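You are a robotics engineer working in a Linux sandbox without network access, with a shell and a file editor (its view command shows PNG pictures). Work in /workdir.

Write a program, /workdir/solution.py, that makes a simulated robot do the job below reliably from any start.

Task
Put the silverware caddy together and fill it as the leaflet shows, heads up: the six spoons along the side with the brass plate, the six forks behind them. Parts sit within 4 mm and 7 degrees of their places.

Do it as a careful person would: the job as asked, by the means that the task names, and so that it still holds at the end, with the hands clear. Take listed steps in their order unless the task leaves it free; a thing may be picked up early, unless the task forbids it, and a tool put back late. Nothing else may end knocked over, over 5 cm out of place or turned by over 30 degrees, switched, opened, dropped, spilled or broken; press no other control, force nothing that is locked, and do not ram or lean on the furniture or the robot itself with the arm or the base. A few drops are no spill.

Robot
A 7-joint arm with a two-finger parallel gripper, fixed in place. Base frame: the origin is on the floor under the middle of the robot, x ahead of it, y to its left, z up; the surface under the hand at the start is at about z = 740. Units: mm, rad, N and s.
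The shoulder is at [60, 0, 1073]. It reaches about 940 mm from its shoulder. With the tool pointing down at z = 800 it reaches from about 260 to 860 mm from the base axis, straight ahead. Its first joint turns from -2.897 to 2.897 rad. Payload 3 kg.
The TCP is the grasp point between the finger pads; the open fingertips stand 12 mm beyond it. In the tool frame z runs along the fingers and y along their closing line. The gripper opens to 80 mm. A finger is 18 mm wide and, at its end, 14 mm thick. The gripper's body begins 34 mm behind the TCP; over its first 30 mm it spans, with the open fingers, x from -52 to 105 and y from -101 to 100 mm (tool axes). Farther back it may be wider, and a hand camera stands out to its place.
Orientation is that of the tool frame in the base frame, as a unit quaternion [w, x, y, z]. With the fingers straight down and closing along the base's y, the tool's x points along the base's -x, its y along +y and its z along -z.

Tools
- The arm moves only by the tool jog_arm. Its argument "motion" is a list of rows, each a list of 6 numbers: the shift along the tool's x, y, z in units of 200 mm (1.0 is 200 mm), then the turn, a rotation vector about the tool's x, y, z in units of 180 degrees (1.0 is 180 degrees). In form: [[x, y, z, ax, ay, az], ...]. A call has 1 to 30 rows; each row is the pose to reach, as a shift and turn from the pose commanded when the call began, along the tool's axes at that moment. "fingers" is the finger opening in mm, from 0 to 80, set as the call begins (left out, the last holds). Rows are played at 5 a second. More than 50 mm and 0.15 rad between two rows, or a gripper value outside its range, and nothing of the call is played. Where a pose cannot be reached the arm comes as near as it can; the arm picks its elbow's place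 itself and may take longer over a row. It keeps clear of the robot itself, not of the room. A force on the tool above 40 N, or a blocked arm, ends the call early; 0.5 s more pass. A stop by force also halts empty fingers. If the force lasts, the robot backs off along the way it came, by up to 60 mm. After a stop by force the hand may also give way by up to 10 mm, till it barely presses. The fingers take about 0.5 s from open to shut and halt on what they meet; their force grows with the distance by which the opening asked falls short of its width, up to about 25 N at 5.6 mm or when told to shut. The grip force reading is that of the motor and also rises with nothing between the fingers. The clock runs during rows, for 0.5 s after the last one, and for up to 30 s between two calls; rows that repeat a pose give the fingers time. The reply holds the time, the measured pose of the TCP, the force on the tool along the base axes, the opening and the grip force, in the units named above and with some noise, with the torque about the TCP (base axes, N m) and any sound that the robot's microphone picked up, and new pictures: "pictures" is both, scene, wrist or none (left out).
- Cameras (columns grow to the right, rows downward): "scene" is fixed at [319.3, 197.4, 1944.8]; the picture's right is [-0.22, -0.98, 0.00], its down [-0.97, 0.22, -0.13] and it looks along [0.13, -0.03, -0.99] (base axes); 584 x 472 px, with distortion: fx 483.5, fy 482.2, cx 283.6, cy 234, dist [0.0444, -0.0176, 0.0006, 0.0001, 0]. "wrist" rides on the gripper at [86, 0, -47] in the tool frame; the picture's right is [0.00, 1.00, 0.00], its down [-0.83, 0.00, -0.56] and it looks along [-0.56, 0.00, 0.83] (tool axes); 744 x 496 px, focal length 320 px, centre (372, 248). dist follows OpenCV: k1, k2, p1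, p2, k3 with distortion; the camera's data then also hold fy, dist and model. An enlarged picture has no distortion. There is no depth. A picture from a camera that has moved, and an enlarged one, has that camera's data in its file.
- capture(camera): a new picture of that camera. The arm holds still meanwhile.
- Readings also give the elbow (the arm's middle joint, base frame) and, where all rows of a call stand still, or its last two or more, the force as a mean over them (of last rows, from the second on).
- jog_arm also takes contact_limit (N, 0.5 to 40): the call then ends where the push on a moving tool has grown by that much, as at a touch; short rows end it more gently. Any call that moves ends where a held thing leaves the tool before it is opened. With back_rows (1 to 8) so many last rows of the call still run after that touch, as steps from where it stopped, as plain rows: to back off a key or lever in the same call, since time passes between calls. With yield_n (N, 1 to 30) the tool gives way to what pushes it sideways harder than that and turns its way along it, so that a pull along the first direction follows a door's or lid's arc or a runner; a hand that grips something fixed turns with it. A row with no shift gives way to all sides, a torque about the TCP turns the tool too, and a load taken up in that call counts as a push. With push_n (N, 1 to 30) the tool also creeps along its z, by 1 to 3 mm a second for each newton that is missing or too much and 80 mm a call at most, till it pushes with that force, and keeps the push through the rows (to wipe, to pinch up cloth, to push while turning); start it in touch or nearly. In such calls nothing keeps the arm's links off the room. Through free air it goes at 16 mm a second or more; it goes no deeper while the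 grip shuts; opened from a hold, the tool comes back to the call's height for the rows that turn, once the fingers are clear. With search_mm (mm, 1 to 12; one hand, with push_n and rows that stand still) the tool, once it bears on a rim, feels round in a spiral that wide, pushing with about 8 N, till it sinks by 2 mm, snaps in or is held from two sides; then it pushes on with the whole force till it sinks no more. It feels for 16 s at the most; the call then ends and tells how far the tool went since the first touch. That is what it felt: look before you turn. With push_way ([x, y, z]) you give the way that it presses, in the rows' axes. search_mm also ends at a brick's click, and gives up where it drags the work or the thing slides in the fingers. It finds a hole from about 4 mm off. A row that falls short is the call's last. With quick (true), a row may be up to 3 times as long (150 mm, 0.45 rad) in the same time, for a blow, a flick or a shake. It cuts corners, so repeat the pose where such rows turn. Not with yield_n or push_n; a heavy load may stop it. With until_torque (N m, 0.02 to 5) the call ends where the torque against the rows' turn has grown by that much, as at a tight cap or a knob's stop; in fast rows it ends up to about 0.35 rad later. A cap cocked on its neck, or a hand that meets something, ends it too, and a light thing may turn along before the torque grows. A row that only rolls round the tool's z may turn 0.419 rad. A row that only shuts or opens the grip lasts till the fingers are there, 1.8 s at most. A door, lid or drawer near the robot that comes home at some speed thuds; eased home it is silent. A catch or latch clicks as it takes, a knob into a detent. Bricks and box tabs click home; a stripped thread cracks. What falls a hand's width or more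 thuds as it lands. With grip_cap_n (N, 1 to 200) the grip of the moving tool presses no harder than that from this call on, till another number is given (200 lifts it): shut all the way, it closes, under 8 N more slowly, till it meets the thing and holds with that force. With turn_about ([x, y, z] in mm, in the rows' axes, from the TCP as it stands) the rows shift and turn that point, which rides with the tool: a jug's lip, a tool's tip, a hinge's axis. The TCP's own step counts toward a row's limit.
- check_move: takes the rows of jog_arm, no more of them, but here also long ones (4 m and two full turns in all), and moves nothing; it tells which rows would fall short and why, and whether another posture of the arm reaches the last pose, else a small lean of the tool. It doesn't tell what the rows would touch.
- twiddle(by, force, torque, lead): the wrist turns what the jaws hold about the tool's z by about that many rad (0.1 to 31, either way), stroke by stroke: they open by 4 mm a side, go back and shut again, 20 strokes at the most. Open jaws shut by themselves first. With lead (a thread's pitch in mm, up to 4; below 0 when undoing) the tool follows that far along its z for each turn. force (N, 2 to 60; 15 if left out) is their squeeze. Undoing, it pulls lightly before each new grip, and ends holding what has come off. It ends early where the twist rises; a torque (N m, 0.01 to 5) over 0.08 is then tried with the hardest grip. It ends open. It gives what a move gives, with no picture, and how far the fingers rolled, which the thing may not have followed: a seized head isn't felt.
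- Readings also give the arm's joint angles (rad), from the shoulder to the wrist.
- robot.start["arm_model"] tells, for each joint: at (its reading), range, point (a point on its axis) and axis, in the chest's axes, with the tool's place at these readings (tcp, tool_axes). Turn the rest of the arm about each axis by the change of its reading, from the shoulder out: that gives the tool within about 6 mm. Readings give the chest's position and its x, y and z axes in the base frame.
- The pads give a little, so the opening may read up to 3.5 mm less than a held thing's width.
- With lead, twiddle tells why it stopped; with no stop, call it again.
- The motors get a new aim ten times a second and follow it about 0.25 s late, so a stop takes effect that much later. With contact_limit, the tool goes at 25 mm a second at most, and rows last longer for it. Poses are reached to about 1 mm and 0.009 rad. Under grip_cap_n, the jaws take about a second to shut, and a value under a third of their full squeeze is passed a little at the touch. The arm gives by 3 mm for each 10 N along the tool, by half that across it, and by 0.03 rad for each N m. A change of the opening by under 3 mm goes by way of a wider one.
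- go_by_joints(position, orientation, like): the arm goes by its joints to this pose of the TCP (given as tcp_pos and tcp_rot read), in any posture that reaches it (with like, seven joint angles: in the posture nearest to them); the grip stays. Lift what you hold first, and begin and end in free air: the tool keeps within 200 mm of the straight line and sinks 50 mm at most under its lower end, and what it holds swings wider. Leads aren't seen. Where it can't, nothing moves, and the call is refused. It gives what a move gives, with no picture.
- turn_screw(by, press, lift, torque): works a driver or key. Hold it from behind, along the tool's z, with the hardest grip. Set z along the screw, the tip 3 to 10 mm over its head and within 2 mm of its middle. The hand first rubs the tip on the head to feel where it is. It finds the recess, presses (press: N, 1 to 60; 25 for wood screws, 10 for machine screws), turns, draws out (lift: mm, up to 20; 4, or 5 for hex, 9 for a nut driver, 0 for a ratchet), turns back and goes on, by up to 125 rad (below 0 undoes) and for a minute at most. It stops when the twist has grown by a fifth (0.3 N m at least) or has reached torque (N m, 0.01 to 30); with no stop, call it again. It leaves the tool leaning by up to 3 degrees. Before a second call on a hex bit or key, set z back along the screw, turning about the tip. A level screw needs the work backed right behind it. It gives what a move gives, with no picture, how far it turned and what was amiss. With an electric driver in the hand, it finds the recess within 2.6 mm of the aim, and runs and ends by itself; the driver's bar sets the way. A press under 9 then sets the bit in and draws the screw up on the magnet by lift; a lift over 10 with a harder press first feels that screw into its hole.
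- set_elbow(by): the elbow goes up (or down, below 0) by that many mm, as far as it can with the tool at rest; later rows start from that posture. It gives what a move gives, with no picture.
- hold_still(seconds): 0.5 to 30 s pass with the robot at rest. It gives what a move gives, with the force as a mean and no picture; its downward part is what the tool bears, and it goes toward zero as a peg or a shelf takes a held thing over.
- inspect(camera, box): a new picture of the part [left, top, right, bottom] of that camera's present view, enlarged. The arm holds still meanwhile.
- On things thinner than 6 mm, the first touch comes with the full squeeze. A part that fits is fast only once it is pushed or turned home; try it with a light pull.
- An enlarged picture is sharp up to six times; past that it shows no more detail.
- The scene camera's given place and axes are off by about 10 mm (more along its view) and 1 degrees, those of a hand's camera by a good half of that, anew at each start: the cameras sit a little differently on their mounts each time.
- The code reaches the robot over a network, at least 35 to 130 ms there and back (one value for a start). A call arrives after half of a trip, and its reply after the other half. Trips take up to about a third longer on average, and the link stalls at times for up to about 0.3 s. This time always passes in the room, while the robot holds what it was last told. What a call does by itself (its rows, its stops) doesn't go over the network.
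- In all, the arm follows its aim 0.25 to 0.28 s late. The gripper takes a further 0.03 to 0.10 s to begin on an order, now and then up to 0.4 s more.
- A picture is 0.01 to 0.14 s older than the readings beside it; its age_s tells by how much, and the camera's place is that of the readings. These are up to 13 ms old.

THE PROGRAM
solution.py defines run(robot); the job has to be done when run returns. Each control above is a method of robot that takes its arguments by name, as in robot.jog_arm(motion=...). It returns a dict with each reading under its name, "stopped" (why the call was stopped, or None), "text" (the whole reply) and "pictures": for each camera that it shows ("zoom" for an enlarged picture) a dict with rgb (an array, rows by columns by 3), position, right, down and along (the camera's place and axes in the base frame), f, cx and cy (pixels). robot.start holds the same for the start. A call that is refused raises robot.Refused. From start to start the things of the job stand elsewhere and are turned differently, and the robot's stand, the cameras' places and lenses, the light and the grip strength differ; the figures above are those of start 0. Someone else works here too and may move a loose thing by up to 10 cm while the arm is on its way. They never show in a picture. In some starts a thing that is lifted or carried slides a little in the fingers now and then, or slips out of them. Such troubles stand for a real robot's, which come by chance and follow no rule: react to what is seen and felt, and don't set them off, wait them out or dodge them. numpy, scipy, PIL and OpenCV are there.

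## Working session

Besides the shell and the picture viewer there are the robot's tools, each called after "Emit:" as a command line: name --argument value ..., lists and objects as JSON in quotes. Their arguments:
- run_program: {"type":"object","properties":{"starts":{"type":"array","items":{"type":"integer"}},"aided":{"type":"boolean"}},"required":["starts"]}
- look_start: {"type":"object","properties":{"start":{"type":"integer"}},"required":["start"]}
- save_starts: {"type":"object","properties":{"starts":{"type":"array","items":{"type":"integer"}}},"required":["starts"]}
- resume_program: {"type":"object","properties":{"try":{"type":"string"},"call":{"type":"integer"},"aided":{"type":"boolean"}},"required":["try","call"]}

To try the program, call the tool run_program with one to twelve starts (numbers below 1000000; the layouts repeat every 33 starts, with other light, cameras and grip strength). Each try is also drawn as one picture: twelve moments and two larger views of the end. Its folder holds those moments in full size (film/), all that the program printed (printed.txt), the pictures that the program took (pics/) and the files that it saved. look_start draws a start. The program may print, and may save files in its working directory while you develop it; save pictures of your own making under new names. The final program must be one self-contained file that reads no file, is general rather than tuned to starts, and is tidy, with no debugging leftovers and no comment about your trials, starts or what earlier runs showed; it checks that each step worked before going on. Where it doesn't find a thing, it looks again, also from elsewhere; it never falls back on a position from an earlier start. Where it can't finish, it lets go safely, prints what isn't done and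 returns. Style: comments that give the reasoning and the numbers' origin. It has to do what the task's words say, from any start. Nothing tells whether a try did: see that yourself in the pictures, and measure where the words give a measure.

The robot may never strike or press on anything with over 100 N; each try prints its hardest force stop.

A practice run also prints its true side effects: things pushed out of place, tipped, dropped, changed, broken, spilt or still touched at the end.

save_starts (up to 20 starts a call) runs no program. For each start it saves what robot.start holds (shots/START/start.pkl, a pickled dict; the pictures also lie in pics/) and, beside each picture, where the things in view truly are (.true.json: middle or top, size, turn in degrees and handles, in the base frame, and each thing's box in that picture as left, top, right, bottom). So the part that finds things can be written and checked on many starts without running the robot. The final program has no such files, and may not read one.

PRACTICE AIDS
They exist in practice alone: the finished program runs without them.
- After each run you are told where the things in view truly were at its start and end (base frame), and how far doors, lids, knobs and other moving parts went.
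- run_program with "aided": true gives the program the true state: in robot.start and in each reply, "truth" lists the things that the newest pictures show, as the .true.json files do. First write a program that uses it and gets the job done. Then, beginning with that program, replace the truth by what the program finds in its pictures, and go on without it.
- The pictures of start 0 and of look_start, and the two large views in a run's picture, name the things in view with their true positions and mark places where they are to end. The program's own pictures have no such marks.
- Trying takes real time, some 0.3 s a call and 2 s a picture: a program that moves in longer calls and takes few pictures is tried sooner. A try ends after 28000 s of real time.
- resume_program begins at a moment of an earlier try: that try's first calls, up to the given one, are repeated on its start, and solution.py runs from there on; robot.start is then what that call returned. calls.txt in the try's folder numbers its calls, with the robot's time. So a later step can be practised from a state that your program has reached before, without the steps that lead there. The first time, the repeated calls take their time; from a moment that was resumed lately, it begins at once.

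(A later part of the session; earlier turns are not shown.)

View /workdir/runs/054_start518/film.png

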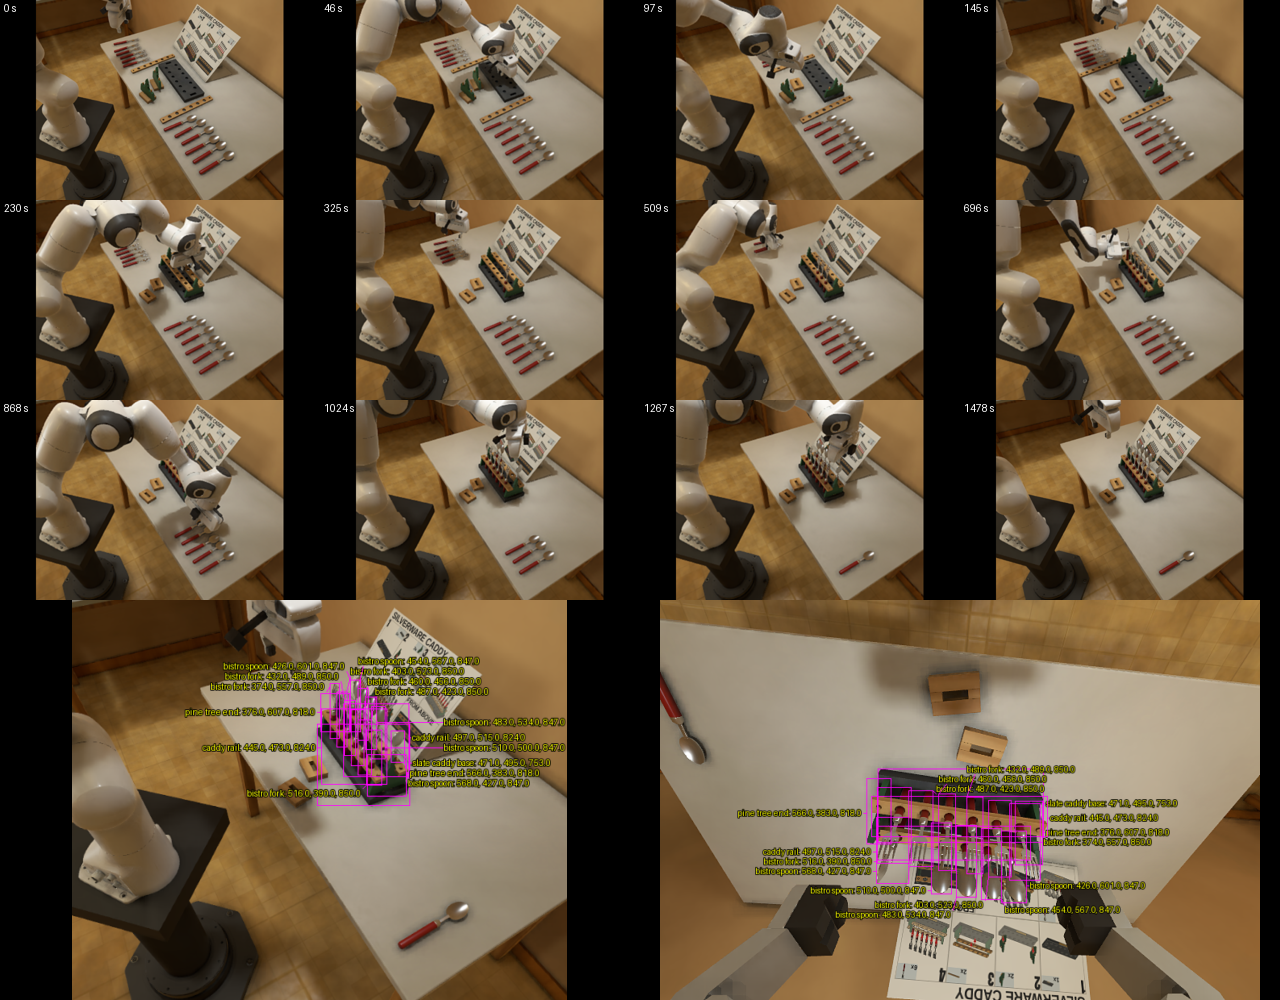

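```bash
cd /workdir && cat src/f_job.py
```

```text
# ---------------------------------------------------------------- the job

SOCKET_TO_RAIL = SOCKET_DEPTH + SHOULDER_HEIGHT + RAIL_THICKNESS

# 90 mm up the tree, an end's tip stays 5 mm short of the gripper's body. The
# leaning grips are for an end that has fallen and stands askew.
END_GRIPS = [tool_pose([0, 0, 90], yaw, lean) for lean in (0, 12, -12, 24, -24) for yaw in (0, 180)]

# A head is taken by its flat faces this far from the handle's end, which keeps
# the gripper's body 5 mm over the tips of the others. There the faces lean
# toward the hollow side by so many degrees, and are so far apart.
HEAD_HEIGHT = {"fork": 167.0, "spoon": 165.0}
HEAD_SLOPE = {"fork": 11.3, "spoon": 3.1}
HEAD_THICKNESS = {"fork": 3.2, "spoon": 7.5}


def head_grips(kind):
    """The tool's two poses on the head of a standing piece, in the piece's frame."""
    return [shift(0, 0.5, HEAD_HEIGHT[kind]) @ turn(x=HEAD_SLOPE[kind]) @ tool_pose([0, 0, 0], yaw) for yaw in (0, 180)]


def handle_grip(along, yaw=180, lean=0.0):
    """The tool's pose on the handle of a lying piece, in the piece's frame; at 180 the camera is over the head."""
    return inverse(LYING) @ low_grip(along, yaw, lean)


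# The fingers, 18 mm wide, just fit on a spoon's neck, between 108 and 129 mm from the handle's end.
NECK_GRIP = handle_grip(120.4, lean=15)
NECK_WIDTH = 5.8


def over_the_end(hole):
    """The seat of a spoon that a level hand brings to a corner hole along its row.

    The hand comes from 16 degrees behind the row: that takes the fingers 5 mm
    past the tree, and any more would bring its body nearer to the leaflet.
    """
    return seat_of(hole) @ turn(z=np.sign(hole[1]) * (90 - 16))


def topmost(place):
    """The highest pose that the tool takes over a place, in the base's frame."""
    kind = place[0]
    if kind in CUTLERY:
        return raised(seat_of(place) @ head_grips(kind)[0], SOCKET_TO_RAIL + 22)
    return raised(seat_of(place) @ (END_GRIPS[0] if kind == "end" else low_grip(0, 0)), 50)


def pulled(x, pull, spread):
    """How a slab moves that is pulled along y at this x, if it bears on the table that far from its middle."""
    return shift(y=pull * spread ** 2 / (spread ** 2 + x ** 2)) @ turn(z=np.degrees(pull * x / (spread ** 2 + x ** 2)))


def ranked(options, merit, least=-np.inf):
    """The options with more than the least merit, the best first."""
    scored = sorted(((merit(option), option) for option in options), key=lambda pair: -pair[0])
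    return [option for worth, option in scored if worth > least]


class Job(Hands):
    """The steps of the leaflet."""

    def __init__(self, robot):
        super().__init__(robot)
        self.origin = None      # the base's pose as it was first found
        self.holes = {}         # for forks and for spoons, the place where each is first stood up
        self.tried = []         # the ways in which the hand has reached for a far piece since the last one went in
        # A picture that shows nothing of use may leave a calculation without data.
        self.mishaps = Trouble, robot.Refused, ValueError

    def plan_pull(self):
        """Where along the base to pull, and how far along its y, if some place on it is beyond the arm's reach."""
        arm, base = self.arm, self.base
        farthest = min(PLACES, key=lambda place: arm.slack(base.pose @ topmost(place)))
        lacking = 12 - arm.slack(base.pose @ topmost(farthest))
        print("lacking", lacking, farthest)  #DBG
        if lacking < 0:
            return None
        inward = np.sign(carry(inverse(base.pose), arm.shoulder)[1])
        for side in (-1, 1):
            self.take_in(self.look_at(carry(base.pose, [side * 130, inward * 100, 0]), 340.0))
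        ends = [self.find_again(thing) for thing in list(self.loose) if thing.kind == "end"]
        points = np.vstack([self.obstacles(base)] + [Thing("holder", end.pose).points for end in ends])

        def harmless(x, pull):
            # It bears somewhere between evenly and on its corners alone.
            poses = [base.pose @ pulled(x, pull, spread) for spread in (95, 175)]
            return all(gap(np.array([[BASE.low, BASE.high]]), pose, points) > 6
                       and norm((pose - self.origin)[:3, 3]) < 45
                       and abs(wrap(heading(pose[:3, 0]) - heading(self.origin[:3, 0]))) < 25 for pose in poses)

        pulls = np.arange(min(lacking + 4, 25), 3, -4)
        options = itertools.product(pulls, np.sign(farthest[1]) * np.array([90, 45, 0]))
        return next(((x, inward * pull) for pull, x in options
                     if harmless(x, inward * pull) and self.hook(x, inward) is not None), None)

    def hook(self, x, inward):
        """The tool's pose with the fingertips down behind the base, or None if the arm is too short for that.

        Past 25 degrees of lean the camera would rest on the base.
        """
        point = carry(self.base.pose, [x, -inward * (BASE.high[1] + 24), 2])
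        poses = [tool_pose(point, self.arm.bearing(point), lean) for lean in range(0, 26, 5)]
        return next((pose for pose in poses if self.room([pose, raised(pose, 30)], 3, slack=5.0) > 2), None)

    def draw_near(self):
        """Slide the base in until all of it is in reach, but by under 5 cm and 30 degrees; it takes some 15 N."""
        if self.origin is None:
            self.origin = self.base.pose
        while plan := self.plan_pull():
            x, pull = plan
            hook, way = self.hook(x, np.sign(pull)), np.sign(pull) * self.base.pose[:3, 1]
            self.travel(raised(hook, 30), opening=3)
            if self.arm.touch(hook, stride=3.0) or not self.arm.touch(shift(*22 * way) @ hook):
                raise Trouble("the base was not felt where it was seen")
            print("pull", x, pull, carry(inverse(self.base.pose), self.arm.pose[:3, 3]))  #DBG
            self.base = None
            # Under that force the arm gives and the leaning fingers ride up, which loses some 8 mm.
            self.arm.move(shift(*(abs(pull) + 8) * way) @ self.arm.aim, stride=2.0)
            print("pulled", self.arm.reading["contact_force"], self.arm.pose[:3, 3] - self.arm.aim[:3, 3])  #DBG
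            self.arm.move(shift(*-12 * way) @ self.arm.aim)
            self.arm.move(self.within_reach(raised(self.arm.aim, 150)))
            self.calibrate()

    def fetch(self, place, awkward=lambda thing: False):
        """Choose a loose part for the place, the handiest and nearest, and measure it afresh."""
        kind, point = place[0], carry(self.base.pose, seat_of(place)[:3, 3])
        if self.arm.twisted():
            self.rest()
        for _ in HOLES_X:
            things = self.search(kind)
            thing = self.find_again(min(things, key=lambda thing: (awkward(thing), norm(thing.middle - point))))
            # From afar a fork may have passed for a spoon.
            if thing.kind == kind:
                return thing
        raise Trouble(f"what looked like a {kind} is none")

    def choose(self, thing, place, grips, opening, penalty):
        """The grip, and the way round in its seat, that leave the hand the most room at both ends of the trip."""
        def poses_of(option):
            grip, seat = option
            return [thing.pose @ grip, self.base.pose @ seat @ grip]

        def merit(option):
            poses = poses_of(option)
            room = self.room(poses + [raised(pose, 50) for pose in poses], opening, thing)
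            # More than 5 mm of room is no better; then the hand should turn little.
            return min(room, 5) - penalty(option[0]) - sum(abs(self.arm.swivel(pose) - 20) for pose in poses) / 500

        options = itertools.product(grips, [seat_of(place) @ turn(z=way) for way in (0, 180)])
        best = max(options, key=merit)
        if merit(best) < -3:
            raise Trouble(f"there is no room for the hand at the {thing.kind}")
        print("choose", merit(best), best[0][:3, 3], *map(self.arm.swivel, poses_of(best)))  #DBG
        return best

    def tree_grip(self, end):
        """The grip and skew with which the hand takes a lying end most upright, or None if it has no room.

        92 mm up the tree the fingers are clear of the pegs. The skew is for
        the 18 degrees to which the last joint cannot turn.
        """
        def merit(option):
            pose = askew(end.pose @ option[0], option[1])
            return -pose[2, 2] - abs(option[1]) if self.room([pose, raised(pose, 40)], 42, end) > -1 else -np.inf

        face_up = turn(z=180 * (end.pose[2, 1] > 0)) @ shift(y=6 - HANDLE_RADIUS)
        grips = [face_up @ handle_grip(92, lean=lean) for lean in (0, 10, 20, 30)]
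        return next(iter(ranked(itertools.product(grips, (0, -10, 10)), merit)), None)

    def set_upright(self, end):
        """Stand a fallen end on the middle of the base with a level hand, to be taken from above like any other."""
        if self.tree_grip(end) is None:
            raise Trouble("there is no room for the hand at the fallen end")
        grip, skew = self.tree_grip(end)
        self.arm.raise_elbow()
        # The tree reads 24 mm wide there.
        self.grasp(end, grip, 42, 24, skew)
        self.arm.move(raised(self.arm.aim, 40), stride=10.0)
        spot = self.base.pose @ self.staging(shift(z=TENON), grip)[1]
        self.travel(raised(spot @ grip, 30), picture=True)
        self.measure_held()
        end = self.find_again(self.set_down(raised(spot, -2)))
        if not end.stands:
            raise Trouble("the end has fallen over again")
        return end

    def fit_end(self, place):
        end = self.fetch(place, lambda thing: not thing.stands and self.tree_grip(thing) is None)
        if not end.stands:
            end = self.set_upright(end)
        grip, seat = self.choose(end, place, END_GRIPS, 40, lambda grip: angle_between(grip[:3, 2], -UP) / 6)
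        self.grasp(end, grip, 40, 12)
        if abs(end.pose[2, 3] - self.table - HOLDER_HEIGHT) < 1:
            self.holders.append(Thing("holder", end.pose))
        self.arm.move(raised(self.arm.aim, TENON + 12), stride=6.0, picture=True)
        self.measure_held()
        # Held by its tip alone, it would swing at every touch.
        if carry(self.held.pose, [0, 0, 90])[2] > 10:
            self.let_down(end.pose)
            raise Trouble("the end slid down between the fingers")
        self.insert(seat, TENON)
        self.release(50)
        self.confirm(place)

    def lay_flat(self, rail):
        """Carry a rail that has fallen on a narrow side to where a rail lay before, and let it tip over there.

        It tips from 22 degrees on. At 28 the gripper's body is just clear of
        the table; over things that lie there it has to stay a little higher.
        """
        def merit(option):
            grip, spot = option
            room = self.room([raised(pose @ grip, up) for pose in (rail.pose, spot) for up in (0, 40)], 28, rail)
            free = gap(np.array([[RAIL.low, RAIL.high]]), spot, self.obstacles(rail))
            return min(room, 5) + min(free, 20) / 4 - (spot[2, 3] - self.table - 20) / 10 - abs(grip[0, 3]) / 50

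        # The fingers go between two holes.
        grips = [inverse(ON_EDGE) @ tool_pose([x, 0, 24], yaw) for x in range(-88, 89, 44) for yaw in (0, 180)]
        spots = [shift(*old.middle[:2], self.table + height) @ turn(z=heading(old.pose[:3, 0]) + way) @ turn(x=roll)
                 @ raised(ON_EDGE, -15) for old in self.vacated if old.kind == "rail"
                 for height, way, roll in itertools.product((19, 31, 43), (0, 180), (-28, 28))]
        grip, spot = max(itertools.product(grips, spots), key=merit)
        print("lay flat", merit((grip, spot)), grip[:3, 3], spot[:3, 3])  #DBG
        if merit((grip, spot)) < 0:
            raise Trouble("there is no room to lay the fallen rail flat")
        self.grasp(rail, grip, 28, RAIL_THICKNESS)
        self.arm.move(raised(self.arm.aim, 30), stride=10.0)
        rail = self.find_again(self.set_down(spot))
        if not rail.stands:
            raise Trouble("the rail still lies on its narrow side")
        return rail

    def fit_rail(self, place):
        rail = self.fetch(place, lambda thing: not thing.stands)
        if not rail.stands:
            rail = self.lay_flat(rail)
        # Off the middle the hand keeps clear of the ends, but the rail's weight then twists at the grip.
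        grips = [low_grip(x, yaw) for x in range(-99, 100, 11) for yaw in (0, 180)]
        grip, seat = self.choose(rail, place, grips, 42, lambda grip: abs(grip[0, 3]) / 50)
        self.grasp(rail, grip, 42, 30)
        self.vacated.append(rail)
        self.arm.move(raised(self.arm.aim, 30), stride=10.0)
        self.insert(seat, PEG_TOP - SHOULDER_HEIGHT)
        self.release(50)
        self.confirm(place)

    def confirm(self, place):
        """See that a part is in its place."""
        thing = Thing(place[0], self.base.pose @ seat_of(place))
        view = self.look_at(thing.middle, 260.0, None, 28, 0)
        before = thing.pose  #DBG
        share, _ = fit([view], thing, (1, 1, 0, 0, 0, 0.3), others=self.caddy(), reaches=(3, 2))
        print("confirm", place, share, (thing.pose - before)[:3, 3])  #DBG
        if share < 0.5:
            raise Trouble(f"the {thing.kind} is not to be seen in its place")
        self.fitted.append(place)

    # ------------------------------------------------------------ cutlery

    def staging(self, seat, grip):
        """How well a level hand can stand a part on this seat, and the part's pose on the base for that.

        Turning the part on its seat chooses the side from which the hand comes.
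        """
        def merit(seat):
            goal = self.base.pose @ seat @ grip
            room = self.room([raised(goal, height) for height in (10, 50, SOCKET_TO_RAIL + 15)], 24)
            return min(room, 8) + min(self.arm.offline(goal), 350) / 50

        seat = max((seat @ turn(z=angle) for angle in range(0, 360, 8)), key=merit)
        return merit(seat), seat

    def choose_holes(self):
        """Choose the corner hole that suits a level hand best; of equals, the nearest.

        A hole of the forks is filled before the spoons' turn comes, so these then get one of their own.
        """
        def merit(hole):
            radius = self.arm.radius(carry(self.base.pose, seat_of(hole)[:3, 3]))
            return self.staging(seat_of(hole), handle_grip(90))[0] - radius / 100

        def slack(hole):
            pose = self.base.pose @ over_the_end(hole) @ NECK_GRIP
            return self.arm.slack(pose) if self.arm.reaches(pose, LEVEL_SLACK) else -np.inf

        corners = [hole for hole in HOLES if abs(hole[1]) == max(HOLES_X)]
        best = max(corners, key=merit)
        own = ranked([hole for hole in corners if hole[0] == "spoon"], slack)
        self.holes = {"fork": best, "spoon": own[0] if own and best[0] == "fork" else best}
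        if self.holes["spoon"][0] == "fork":
            print("The spoons' row is too far for a level hand, so the last fork has to follow the spoons.")

    def behind_forks(self, kind):
        """Whether pieces of this kind have to be stood up behind the full row of forks."""
        return self.holes[kind] != self.holes["fork"]

    def lifting_grip(self, piece, but=None):
        """The grip with which a lying piece can be stood up, or None if it lies out of reach for that.

        The fingers have to stay above the rail, so they go on the top of the
        handle, or on the neck if the hand also has to stay above an end. The
        camera has to end up on top, so it is over the head.
        """
        grips = [handle_grip(along, lean=lean) for along, lean in ((90, 10), (90, 0), (85, 0))]
        for grip in [NECK_GRIP] if self.behind_forks(piece.kind) else grips:
            pose = piece.pose @ grip
            if self.room([pose, raised(pose, 40)], 24, but or piece) > 1:
                return grip
        return None

    def spots(self, piece):
        """Where on cleared table the piece could lie and be taken up properly; the least change first."""
        spots = []
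        for old in self.vacated:
            along = heading(old.pose[:3, 0 if old.kind == "rail" else 2])
            for way in (along, along + 180):
                end = np.append(old.middle[:2], self.table + HANDLE_RADIUS) - 95 * direction(way)
                spots.append(Thing(piece.kind, lying_pose(end, way)))
        outline, points = np.array([[piece.shape.low, piece.shape.high]]), self.obstacles(piece)
        spots = [spot for spot in spots
                 if gap(outline, spot.pose, points) > 10 and self.lifting_grip(spot, piece) is not None]
        # Last come those at which the last joint is near its end.
        return sorted(spots, key=lambda spot: (
            self.arm.swivel(spot.pose @ handle_grip(90)) > 205,
            norm(spot.middle - piece.middle) + angle_between(spot.pose[:3, 2], piece.pose[:3, 2])))

    def bring_near(self, piece):
        """Lay a piece down on a place that has been cleared, where the hand can take it up properly.

        The hand reaches farther when it leans outward and takes the handle
        near its end. If the piece lies across that way, the hand comes askew,
        and the fingers turn the piece as they shut. Toward the camera it can
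        lean by 20 degrees before that nears the table, away from it by 40.
        """
        def merit(option):
            along, yaw, lean, skew = option
            pose = askew(piece.pose @ handle_grip(along, yaw, lean), skew)
            room = self.room([pose, raised(pose, 40)], 24 + 0.65 * abs(skew), piece, slack=3.0)
            ease = 2 * min(room, 2.5) + min(self.arm.slack(pose), 12) / 4
            doubt = abs(lean) / 30 + abs(skew) / 25 + 2 * self.tried.count((yaw, lean))
            return -np.inf if room < 0 else ease + along / 60 - doubt

        spots = self.spots(piece)
        options = itertools.product((80, 50, 20, 10), (0, 180), (0, 10, 20, -15, -30, -40), (0, -20, 20, -40, 40))
        for (along, yaw, lean, skew), spot in itertools.product(ranked(options, merit), spots):
            goal = spot.pose @ handle_grip(along, yaw, lean)
            if self.room([goal, raised(goal, 40)], 24, piece) > 2:
                break
        else:
            raise Trouble(f"the {piece.kind} cannot be brought within reach")
        self.tried.append((yaw, lean))
        print("bring near", piece.middle, "to", spot.middle, along, yaw, lean, skew)  #DBG
        self.grasp(piece, handle_grip(along, yaw, lean), 24 + 0.65 * abs(skew), 2 * HANDLE_RADIUS, skew)
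        self.arm.move(raised(self.arm.aim, 25), stride=10.0)
        return self.find_again(self.set_down(spot.pose))

    def stand_up(self, place):
        """Take a lying piece by its handle and stand it in the hole that serves for this."""
        kind = place[0]
        piece = self.fetch(place, lambda thing: self.lifting_grip(thing) is None)
        grip = self.lifting_grip(piece)
        if grip is None:
            piece = self.bring_near(piece)
            grip = self.lifting_grip(piece)
        if grip is None:
            raise Trouble(f"there is no room for the hand at the {kind}")
        # The fingers stop so high over the socket's floor as to be 5 mm clear
        # of tree or rail. By then the handle's end is well inside the socket.
        if self.behind_forks(kind):
            seat, width, stop = over_the_end(self.holes[kind]), NECK_WIDTH, 124
        else:
            seat, width, stop = self.staging(seat_of(self.holes[kind]), grip)[1], 2 * HANDLE_RADIUS, 93
        print("stand", kind, piece.middle, grip[:3, 3], heading(seat[:3, 0]))  #DBG
        self.arm.raise_elbow()
        self.grasp(piece, grip, 24, width)
        self.vacated.append(piece)
        self.arm.move(raised(self.arm.aim, 25), stride=10.0)
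        self.insert(seat, SOCKET_TO_RAIL, lambda: max(stop - carry(inverse(self.held.pose), [0, 0, 6])[2], 1),
                    -70 * (self.base.pose @ seat)[:3, 1])
        self.staged = kind, seat
        self.release(40)

    def examine_staged(self):
        """See how the piece that was stood up stands; it may have turned in its hole, or have lain face down."""
        piece = self.caddy()[-1]
        point = carry(piece.pose, [0, 0, 130])
        views = [self.look_at(point, 150.0, self.arm.bearing(point) + turned, 38, 12) for turned in (-40, 40)]
        if {shows_handle(view, piece.pose, self.caddy()) for view in views} - {None} == {False}:
            self.staged = None
            raise Trouble(f"the {piece.kind} does not stand in its hole")
        seen = identify(views, piece, self.caddy()[:-1])
        self.staged = seen.kind, self.staged[1] @ turn(z=heading(seen.pose[:3, 0]) - heading(piece.pose[:3, 0]))
        print("identify", piece.kind, seen.kind, *seen.scores, heading(self.staged[1][:3, 0]), angle_between(seen.pose[:3, 2], UP))  #DBG
        return seen

    def move_over(self):
        """Take the piece that was stood up by its head, and set it in its place facing the brass."""
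        seen = self.examine_staged()
        arm, piece = self.arm, self.caddy()[-1]
        place = next((place for place in self.to_do() if place[0] == piece.kind), None)
        if place is None:
            raise Trouble(f"there is no place left for a {piece.kind}")
        seat, skew = seat_of(place), 0.0
        if self.behind_forks(piece.kind) and place == self.holes[piece.kind]:
            # The last spoon faces along its row, where its neighbour leaves a finger
            # no room. So the fingers come 38 degrees off the row and turn it as they shut.
            facing = wrap(heading(self.staged[1][:3, 0]), 180)
            skew = np.clip(facing, -52, 52) - facing
            piece.pose = askew(piece.pose, skew)

        def merit(grip):
            swivels = [arm.swivel(pose @ grip) for pose in (piece.pose, self.base.pose @ seat)]
            return -abs(swivels - np.mean(arm.SWIVEL)).max()

        grip = max(head_grips(piece.kind), key=merit)
        # The head of a piece that leans in its hole is up to 12 mm off; the open fingers allow for 3.
        aside = carry(inverse(piece.pose @ grip) @ seen.pose, grip[:3, 3])[1]
        print("aside", aside)  #DBG
        self.grasp(piece, grip, 34, HEAD_THICKNESS[piece.kind] + 2, aside=aside * (abs(aside) > 3))
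        print("pinch", merit(grip), arm.reading["contact_force"], arm.reading["torque"], np.degrees(arm.reading["joint angles"]).round())  #DBG
        self.staged = None
        arm.move(raised(arm.aim, SOCKET_TO_RAIL + 22), stride=8.0)
        self.lower_into(seat)
        if skew:
            # Pads that come askew may leave it some degrees off, so it is taken once more.
            self.staged = piece.kind, seat
            self.release(45, 14)
            return
        self.fitted.append(place)
        self.release(45, 14)
        self.take_stock([place])
        if place not in self.fitted:
            raise Trouble(f"the {piece.kind} is not to be seen in its place")

    def lower_into(self, seat):
        """Lower a piece that hangs by its head, measuring it midway between two holes on the row's empty side."""
        side = np.sign(self.holes[self.held.kind][1])
        self.insert(seat, SOCKET_TO_RAIL, lambda: 1.0, 22 * side * self.base.pose[:3, 0])

    # ------------------------------------------------------------ the whole

    def to_do(self):
        """The places that lack their part, in the order in which they get it.

        Each row is filled toward the hole where its pieces are stood up, so
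        that the hand finds that corner free for as long as it needs it.
        """
        places = [place for place in PLACES if place not in self.fitted]
        if self.holes and all(place[0] in CUTLERY for place in places):
            places.sort(key=lambda place: (place == self.holes["spoon"], place[0] != "fork",
                                           -abs(place[1] - self.holes[place[0]][1])))
        return places

    def step(self):
        """Do the next thing that the state of the caddy calls for."""
        place = self.to_do()[0]
        if self.base is None:
            self.calibrate()
        elif place[0] == "end":
            if not self.fitted:
                self.draw_near()
            self.fit_end(place)
        elif place[0] == "rail":
            self.fit_rail(place)
        elif not self.holes:
            self.choose_holes()
        elif self.staged:
            self.move_over()
        else:
            self.stand_up(place)

    def empty_hand(self):
        """Put whatever is still held back where it was taken from, and draw the hand back."""
        arm = self.arm
        arm.play([arm.aim] * 2)
        arm.unlock_elbow()
        if self.held and arm.opening < EMPTY:
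            self.fallen += self.in_hand()
        if not self.held or arm.opening < EMPTY:
            self.release(40)
        elif self.held.kind in CUTLERY and self.taken.stands:
            seat = inverse(self.base.pose) @ self.taken.pose
            self.lower_into(seat)
            self.staged = self.held.kind, seat
            self.release(45, 14)
        else:
            arm.move(self.within_reach(raised(arm.aim, 25)), stride=8.0)
            self.set_down(self.taken.pose)

    def recover(self):
        """After any trouble, get back to an empty hand and a true idea of the caddy."""
        known = len(self.fallen)
        self.empty_hand()
        self.rest()
        if self.base:
            self.check_base()
        # A piece that slips may fall into a hole; anything else comes down about under the hand.
        if self.holes and not self.staged:
            self.take_stock([hole for hole in HOLES if hole not in self.fitted])
        if not self.staged:
            for thing in self.fallen[known:]:
                self.find_again(Thing(thing.kind, raised(thing.pose, self.table + 30 - thing.middle[2])))

    def work(self):
        """Take step after step; a step that fails is tried afresh, till eight in a row have failed."""
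        failures, troubled = 0, False
        while self.to_do() and failures < 8:
            done = len(self.fitted)
            try:
                if troubled:
                    self.recover()
                troubled = False
                self.step()
            except self.mishaps as trouble:
                print(f"Trouble: {trouble}.")
                self.debug_trouble()  #DBG
                failures, troubled = failures + 1, True
            if len(self.fitted) > done:
                failures, self.tried = 0, []
                self.debug_fitted()  #DBG

    def leave(self):
        """Let go of anything still held, take a last look at the caddy and draw the hand back."""
        try:
            if self.to_do():
                self.empty_hand()
            if self.holes:
                self.take_stock(HOLES)
            self.rest()
        except self.mishaps as trouble:
            print(f"Trouble: {trouble}.")
            self.let_go_here()

    def let_go_here(self):
        """A part that cannot be put back is lowered till it bears, and only then let go."""
        arm = self.arm
        down = between(arm.aim, self.within_reach(raised(arm.aim, self.table - arm.aim[2, 3])), 4.0)
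        if self.held and not arm.play(down, contact_limit=3.0):
            print(f"The {self.held.kind} stays in the hand, since it would fall.")
            return
        arm.play([arm.aim] * 3, fingers=float(min(arm.opening + 12, 80)))
        arm.play(between(arm.aim, self.within_reach(arm.aim @ shift(z=-80)), 15.0))


def run(robot):
    job = Job(robot)
    job.work()
    job.leave()
    for kind, x, y in job.to_do():
        print(f"Not done: the {kind} at x = {x:.0f}, y = {y:.0f} on the base.")
    if not job.to_do():
        print("The caddy is built and filled.")
```

```bash
cd /workdir && cat src/e_hands.py src/c_arm.py
```

```text
# ---------------------------------------------------------------- handling

EMPTY = 1.2     # fingers that read less hold nothing; the thinnest grip, on a fork's head, reads 3


def low_grip(x, yaw, lean=0.0):
    """The tool's pose for a part lying along x on a table at z = 0.

    With their lowest corner 2.5 mm over the table, the fingers still have half their pads on the part.
    """
    angle = np.radians(lean)
    return tool_pose([x, 0, 2.5 + FINGERTIP * np.cos(angle) + 9 * abs(np.sin(angle))], yaw, lean)


class Hands(Bench):
    """Taking, carrying and letting go, the same for every kind of part."""

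    def __init__(self, robot):
        super().__init__(robot)
        self.taken = None       # the held part as it was before it was lifted
        self.gripped = None     # its pose in the tool frame as the fingers shut

    def room(self, poses, opening, but=None, slack=10.0):
        """The hand's least distance from other things at these poses; -inf if one is out of reach."""
        if not all(self.arm.reaches(pose, slack) for pose in poses):
            return -np.inf
        boxes, points = hand_boxes(opening), self.obstacles(but)
        return min(gap(boxes, pose, points) for pose in poses)

    def grasp(self, thing, grip, opening, width, skew=0.0, aside=0.0):
        """Take a thing of that width; the grip is the tool's pose in the thing's frame once the fingers are shut.

        They may come askew, or go down so far aside along their closing line.
        """
        arm = self.arm
        goal = askew(thing.pose @ grip, skew)
        over = thing.points[:, 2].max() + FINGERTIP + 6 - goal[2, 3]
        self.travel(raised(goal, over + 20), opening, picture=thing in self.loose)
        if thing in self.loose and not self.still_there(thing):
            # A fresh measure tells whether it was moved or only hard to make out.
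            again = self.find_again(thing)
            if norm(again.middle - thing.middle) > 2.5 or angle_between(again.pose[:3, 0], thing.pose[:3, 0]) % 177 > 3:
                raise Trouble(f"the {thing.kind} has been moved")
            thing = again
            self.travel(raised(goal, over + 20), opening)
        beside = goal @ shift(y=aside)
        arm.settle(raised(beside, over), 0.7)
        if arm.touch(beside, stride=3.0):
            if arm.pose[2, 3] > beside[2, 3] + 2:
                raise Trouble(f"the fingers met something on their way round the {thing.kind}")
            # Fingertips that bear on the table jam as they shut.
            arm.move(raised(arm.pose, 1.5))
        if aside:
            arm.move(goal, stride=4.0)
        read = arm.fingers(0)
        print("grasp", thing.kind, read, carry(inverse(arm.pose), goal[:3, 3]))  #DBG
        # The pads give, so the opening reads up to 3.5 mm too little.
        if not width - 4.5 < read < width + 2.5:
            raise Trouble(f"the fingers shut to {read:.0f} mm, which is not the {thing.kind}'s width")
        # The pads centre the thing and turn it square to them.
        x, _, z = carry(inverse(arm.pose), goal[:3, 3])
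        self.taken, self.gripped = thing, shift(x, 0, z) @ inverse(grip)
        self.held = Thing(thing.kind, self.gripped)
        self.loose = [other for other in self.loose if other is not thing]

    def still_there(self, thing):
        """Whether the picture just taken shows the thing where it was measured."""
        seen = Thing(thing.kind, thing.pose)
        share, _ = fit([self.last_view()], seen, (1.5, 1.5, 0, 0, 0, 0.5), others=self.caddy(),
                       reaches=(6, 4, 3, 2), close=thing.kind in CUTLERY)
        print("last look", thing.kind, share, seen.middle - thing.middle)  #DBG
        return share > (0.75 if thing.stands else 0.6) and norm(seen.middle - thing.middle) < 3

    def release(self, back=30.0, wider=8.0):
        """Open the fingers a little and draw them back."""
        self.held = None
        self.arm.fingers(min(self.arm.opening + wider, 80))
        self.arm.move(self.within_reach(self.arm.aim @ shift(z=-back)), stride=15.0)

    def set_down(self, pose):
        """Carry the held part to this pose on the table and leave it there."""
        self.travel(raised(pose @ inverse(self.held.pose), 30))
        return self.let_down(pose)

    def let_down(self, pose):
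        """Lower the held part to this pose and let go."""
        self.arm.touch(raised(pose @ inverse(self.held.pose), -0.5), stride=3.0)
        self.loose.append(Thing(self.held.kind, pose))
        self.release()
        return self.loose[-1]

    def measure_held(self):
        """Correct, from the picture just taken, where the held part sits in the hand.

        Between the pads it can slide, and swing about their closing line.
        Their give and a head's curve allow a little of the rest.
        """
        view, kind, caddy = self.last_view(), self.held.kind, self.caddy()
        unmoved = Thing(kind, view.tool @ self.gripped)

        def attempt(slide, swing, reaches):
            thing = Thing(kind, shift(z=-slide) @ view.tool @ turn(y=swing) @ self.gripped)
            fit([view], thing, (2, 0.6, 4, 2, 4, 0.5), view.tool, caddy, reaches, close=True)
            # Edges that run along the pads match whatever the slide, so the others get half the say.
            _, rate, offsets, found = measure_edges(view, thing, caddy, 2.5, close=True)
            hits, telling = found & (abs(offsets) < 1.5), 1 - (rate @ view.tool[:3, 1] / norm(rate)) ** 2
            share = (hits.mean() + hits @ telling / telling.sum()) / 2 if len(hits) > 20 else 0.0
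            # Among many tries one may match by chance, so a far one has to match better.
            return share - norm(thing.points - unmoved.points).mean() / 200, thing

        tries = [attempt(0, 0, reaches) for reaches in ((4, 3, 2), (12, 8, 5, 3, 2))]
        # A part in its expected place scores 0.7 to 0.95; below that the search is widened.
        for enough, slides, swings in ((0.72, (-8, -4, 4, 8, 12, 16, 20), [0]),
                                       (0.66, range(0, 31, 6), [-30, -21, -12, -5, 5, 12, 21, 30])):
            if max(share for share, _ in tries) < enough:
                tries += [attempt(slide, swing, (8, 5, 3, 2)) for slide in slides for swing in swings]
        share, thing = max(tries, key=lambda pair: pair[0])
        change = inverse(view.tool) @ thing.pose @ inverse(self.gripped)
        print("held", kind, len(tries), share, change[:3, 3], rotation_vector(change), carry(change, self.gripped[:3, 3]) - self.gripped[:3, 3])  #DBG
        if share < 0.5:
            return
        if kind not in CUTLERY:
            # Flat pads on flat faces leave no other freedom, and the grip
            # itself is better known than this measure's 3 mm or 2 degrees.
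            motion = np.append(change[:3, 3], rotation_vector(change)) * [1, 0, 1, 0, 1, 0]
            change = twist(motion * (abs(motion) > [2.5, 0, 2.5, 0, 1.5, 0]).any())
        self.held.pose = change @ self.gripped

    def base_looks_moved(self):
        """Whether the picture just taken matches the base's edges no better than by chance, which is one in seven."""
        share, count = agreement([self.last_view()], self.base, self.caddy()[1:] + self.in_hand())
        print("base edges", share, count)  #DBG
        return count > 30 and share < 0.15

    def insert(self, seat, depth, short=lambda: -5.0, aside=(0, 0, 0)):
        """Carry the held part over its seat on the base and lower it by the depth of its joint, less so many mm.

        It is measured on the way, so far aside that no hole's rim is taken for its outline.
        """
        def seated():
            return self.base.pose @ seat @ inverse(self.held.pose)

        for _ in range(3):
            self.travel(self.within_reach(shift(*aside) @ raised(seated(), depth + 22)), picture=True)
            self.measure_held()
            if self.base_looks_moved():
                # A rail hides too much; it has to be put back before the base can be found again.
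                if self.held.kind == "rail":
                    raise Trouble("the base has been moved")
                self.check_base()
                self.travel(raised(seated(), depth + 22))
            self.arm.move(raised(seated(), depth + 18), stride=20.0)
            if self.press_home(seated(), depth, short()):
                return
            self.arm.move(raised(self.arm.aim, seated()[2, 3] + depth + 22 - self.arm.aim[2, 3]), stride=10.0)
        raise Trouble(f"the {self.held.kind} does not go into its seat")

    def press_home(self, goal, depth, short):
        """Lower the tool to the goal, feeling for the way in if the part lands on a rim; gives whether it got there."""
        def home():
            # Farther aside than the search goes, the part has slid off the rim's outer edge instead.
            miss = arm.pose[:3, 3] - goal[:3, 3]
            return miss[2] < (max(short + 2.5, 7) if short > 0 else 2.5) and norm(miss[:2]) < 9

        arm = self.arm
        # A tenon has only 0.5 mm of play, and feeling round for it tends to
        # twist the end in the fingers; so it is first tried 1 mm to each side.
        nudges = [(0, 0), (1, 0), (-1, 0), (0, 1), (0, -1)] if self.held.kind == "end" else [(0, 0)]
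        for x, y in nudges:
            aim = shift(*self.base.pose[:3, :3] @ [x, y, 0]) @ goal
            arm.settle(raised(aim, depth + 4), 0.6, self.held.pose[:3, 3])
            # 7 N slides a part down a chamfer and does not yet drag the base.
            arm.touch(raised(aim, short), 7.0, 2.0 if depth < 20 else 3.0)
            print("stop", self.held.kind, short, arm.pose[:3, 3] - goal[:3, 3], arm.reading["torque"])  #DBG
            if home():
                break
        else:
            arm.feel_for_hole()
            print("search", arm.pose[:3, 3] - goal[:3, 3])  #DBG
        if arm.opening < EMPTY:
            raise Trouble(f"the {self.held.kind} slipped out of the fingers")
        return home()


# ---------------------------------------------------------------- the arm

def tool_pose(point, yaw, lean=0.0):
    """The fingers down at the point, the camera looking toward the yaw.

    With a lean the fingertips point that way too, by so many degrees.
    """
    return shift(*point) @ turn(z=yaw) @ turn(y=180 - lean)


def yaw_of(pose):
    return heading(pose[:3, 1]) - 90


def is_level(pose):
    """Whether the fingers point more sideways than down."""
    return pose[2, 2] > -0.6


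def raised(pose, height):
    return shift(z=height) @ pose


def askew(pose, angle):
    """The pose turned on the spot about the vertical."""
    return placed_at(turn(z=angle) @ pose, pose[:3, 3])


def between(start, goal, stride):
    """Poses along the straight way to the goal, within a row's 50 mm and 0.15 rad."""
    way, spin = goal[:3, 3] - start[:3, 3], rotation_vector(inverse(start) @ goal)
    count = int(max(norm(way) / stride, norm(spin) / min(8.0, stride))) + 1
    return [shift(*way * part) @ start @ turn(*spin * part) for part in np.arange(1, count + 1) / count]


class Arm:
    """Moves the tool to poses in the base frame.

    Rows count from the pose last commanded, which the robot does not report,
    so it is kept here as the aim.
    """

    # From the robot's arm model: the wrist's centre lies 207 mm behind the TCP
    # and 88 mm off the tool's axis, on the side that the last joint turns it to.
    WRIST_BEHIND, WRIST_ASIDE, LAST_JOINT = 207.0, 88.0, (-117.0, 207.0)
    # Shoulder to elbow, elbow to wrist, and the angle by which that line leaves the forearm's own axis.
    UPPER_ARM, FOREARM, FOREARM_CRANK = 326.6, 392.8, 12.1
    # The hand's turn from the line out from the shoulder. Past the last joint's
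    # end the elbow swings aside, which gives some 20 degrees more.
    SWIVEL = (-112.0, 230.0)

    def __init__(self, robot):
        self.robot = robot
        self.reading = robot.start
        self.aim = self.pose
        self.shoulder = np.add(robot.start["chest position"], robot.start["arm_model"]["point"][1])

    @property
    def pose(self):
        w, x, y, z = self.reading["tcp_rot"]
        pose = shift(*self.reading["tcp_pos"])
        pose[:3, :3] = Rotation.from_quat([x, y, z, w]).as_matrix()
        return pose

    @property
    def opening(self):
        return self.reading["width"]

    def bearing(self, point):
        return heading(point - self.shoulder)

    def radius(self, point):
        return norm((point - self.shoulder)[:2])

    def around(self, bearing, radius, height):
        return np.append((self.shoulder + radius * direction(bearing))[:2], height)

    def swivel(self, pose):
        """The hand's turn from the line out from the shoulder, cut where the last joint cannot go."""
        middle = 0 if is_level(pose) else np.mean(self.SWIVEL)
        return wrap(yaw_of(pose) - self.bearing(pose[:3, 3]) - middle) + middle

    def offline(self, pose):
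        """How far to the side the axis of a level hand passes the shoulder."""
        return abs(carry(inverse(pose), self.shoulder)[1])

    def wrist(self, pose):
        """In the tool's frame: the side on which the wrist's centre lies, and the line from there to the shoulder."""
        shoulder = carry(inverse(pose), self.shoulder)
        side, middle = heading(shoulder), np.mean(self.SWIVEL)
        if not is_level(pose):
            side = np.clip(wrap(side - middle) + middle, *self.LAST_JOINT)
        return side, shoulder - self.WRIST_ASIDE * direction(side) + self.WRIST_BEHIND * UP

    def slack(self, pose):
        """How much farther than this pose the arm could stretch."""
        return self.UPPER_ARM + self.FOREARM - norm(self.wrist(pose)[1])

    def swing(self, pose):
        """How many degrees the elbow has to swing aside for this pose; the straighter the arm, the more."""
        side, line = self.wrist(pose)
        cosine = (self.FOREARM ** 2 + line @ line - self.UPPER_ARM ** 2) / (2 * self.FOREARM * norm(line))
        cone = np.arccos(min(cosine, 1)) + np.radians(self.FOREARM_CRANK)
        return np.degrees(np.arcsin(min(abs(line @ direction(side + 90)) / norm(line) / np.sin(cone), 1)))

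    def spans(self, pose, slack):
        """Whether the arm is long enough for the pose; past 40 degrees of swing, other joints run to their ends."""
        return self.slack(pose) > slack and self.swing(pose) < 40

    def reaches(self, pose, slack=10.0):
        if is_level(pose):
            # Joint 5 ends 16 degrees short of a half turn, so no posture
            # serves if the hand's axis passes within 110 mm of the shoulder.
            return self.spans(pose, slack) and self.offline(pose) > 200
        # Leaning outward by over 22 degrees, the wrist comes straight unless the arm is stretched out.
        straight = pose[:3, 2] @ direction(self.bearing(pose[:3, 3])) > np.sin(np.radians(22)) and self.slack(pose) > 50
        return (self.spans(pose, slack) and self.radius(pose[:3, 3]) > 240 and not straight
                and self.SWIVEL[0] < self.swivel(pose) < self.SWIVEL[1])

    def sweep(self, start, goal, stride=45.0):
        """Poses round the shoulder to the goal, the hand turning the way its last joint allows."""
        if is_level(start) != is_level(goal):
            # The wrist only comes level while the fingers point across the arm.
            across = np.clip(self.swivel(start if is_level(start) else goal), -90, 90)
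            point = (start[:3, 3] + goal[:3, 3]) / 2
            halfway = tool_pose(point, self.bearing(point) + across, -45)
            return self.arc(start, halfway, stride) + self.arc(halfway, goal, stride)
        return self.arc(start, goal, stride)

    def arc(self, start, goal, stride):
        def polar(pose):
            point = pose[:3, 3]
            return np.array([self.bearing(point), self.radius(point), point[2], self.swivel(pose)])

        first, change = polar(start), polar(goal) - polar(start)
        change[0] = wrap(change[0])
        tilts = [turn(z=-yaw_of(pose)) @ placed_at(pose, np.zeros(3)) for pose in (start, goal)]
        tilting = rotation_vector(inverse(tilts[0]) @ tilts[1])
        length = norm([np.radians(change[0]) * max(first[1], first[1] + change[1]), *change[1:3]])
        count = int(max(length / stride, (abs(change[0] + change[3]) + norm(tilting)) / 8)) + 1
        poses = []
        for part in np.arange(1, count + 1) / count:
            bearing, radius, height, swivel = first + change * part
            poses.append(shift(*self.around(bearing, radius, height)) @ turn(z=bearing + swivel)
                         @ tilts[0] @ turn(*tilting * part))
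        return poses

    def play(self, poses, picture=False, **options):
        """Go through the poses; gives why the robot stopped early, or None."""
        for first in range(0, len(poses), 30):
            chunk = poses[first:first + 30]
            steps = [inverse(self.aim) @ pose for pose in chunk]
            rows = [[*map(float, step[:3, 3] / 200), *map(float, rotation_vector(step) / 180)] for step in steps]
            if picture and first + 30 >= len(poses):
                options["pictures"] = "wrist"
            self.reading = self.robot.jog_arm(motion=rows, **options)
            if self.reading["stopped"]:
                self.aim = self.pose
                return self.reading["stopped"]
            self.aim = chunk[-1]
        return None

    def follow(self, poses, **options):
        """Go through the poses, where nothing should be in the way."""
        stopped = self.play(poses, **options)
        if stopped:
            raise Trouble(f"the move was {stopped.split(';')[0]}")
        miss = inverse(self.aim) @ self.pose
        # The arm lags a fast move by up to 3 mm; much more means that it could not follow.
        if norm(miss[:3, 3]) > 15 or norm(rotation_vector(miss)) > 4:
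            self.aim = self.pose
            raise Trouble("the arm fell short of its aim")
        # A stop leaves the aim known only roughly, and the miss tells by how
        # much. But each move also lands some 0.5 mm off at random, so only
        # half of the miss is believed at a time.
        self.aim = self.aim @ twist(np.append(miss[:3, 3], rotation_vector(miss)) / 2)

    def raise_elbow(self):
        """Bring the elbow back up if it has swung aside; rows leave it wherever it has got to."""
        wrist = carry(self.aim, [0, 0, -self.WRIST_BEHIND])
        if abs((self.reading["elbow"] - self.shoulder) @ direction(self.bearing(wrist) + 90)) > 70:
            self.reading = self.robot.set_elbow(by=200.0)

    def twisted(self):
        """Rows let the third joint drift by some 30 degrees with each part, and past 60 the arm turns over."""
        return abs(np.degrees(self.reading["joint angles"][2])) > 30

    def untwist(self, goal):
        """Go by the joints to a pose high in free air, with the elbow up and the whole arm in one plane."""
        self.by_joints(goal, [self.bearing(goal[:3, 3]), -25, 0, 135, 0, 70, 0])

    def unlock_elbow(self):
        """Bend the elbow back if it has gone past straight, which is at 27 degrees of its joint; rows cannot."""
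        joints = np.degrees(self.reading["joint angles"])
        if joints[3] < 27:
            self.by_joints(self.pose, joints + [0, -25, 0, 50, 0, -25, 0])

    def by_joints(self, goal, like):
        x, y, z, w = Rotation.from_matrix(goal[:3, :3]).as_quat().tolist()
        self.reading = self.robot.go_by_joints(position=goal[:3, 3].tolist(), orientation=[w, x, y, z],
                                               like=np.radians(like).tolist())
        self.aim = self.pose

    def move(self, goal, stride=40.0, **options):
        self.follow(between(self.aim, goal, stride), **options)

    def touch(self, goal, force=3.0, stride=2.0):
        """Creep toward the goal; gives whether something was met on the way.

        A stop takes effect 0.25 s late and the arm yields 0.3 mm to the
        newton, so 2 mm a row adds some 8 N to the force asked for.
        """
        stopped = self.play(between(self.aim, goal, stride), contact_limit=force)
        if stopped and "left the tool" in stopped:
            raise Trouble("the part slipped out of the fingers")
        return bool(stopped)

    def feel_for_hole(self):
        """Let the robot press the held part on a rim and feel round until it sinks."""
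        self.play([self.aim] * 5, push_n=8.0, search_mm=4.0, push_way=[float(part) for part in -self.aim[2, :3]])
        self.aim = self.pose

    def settle(self, goal, tolerance=0.5, point=(0, 0, 0)):
        """Go to the goal over again until a point that rides on the tool is where the goal has it."""
        for _ in range(5):
            self.move(goal, stride=8.0)
            miss = carry(goal, point) - carry(self.pose, point)
            if norm(miss[:2]) < tolerance and abs(miss[2]) < 2 * tolerance:
                break

    def fingers(self, opening):
        """Open or shut the fingers and wait for them; gives the opening then read."""
        self.follow([self.aim] * 3, fingers=float(opening))
        return self.opening
```

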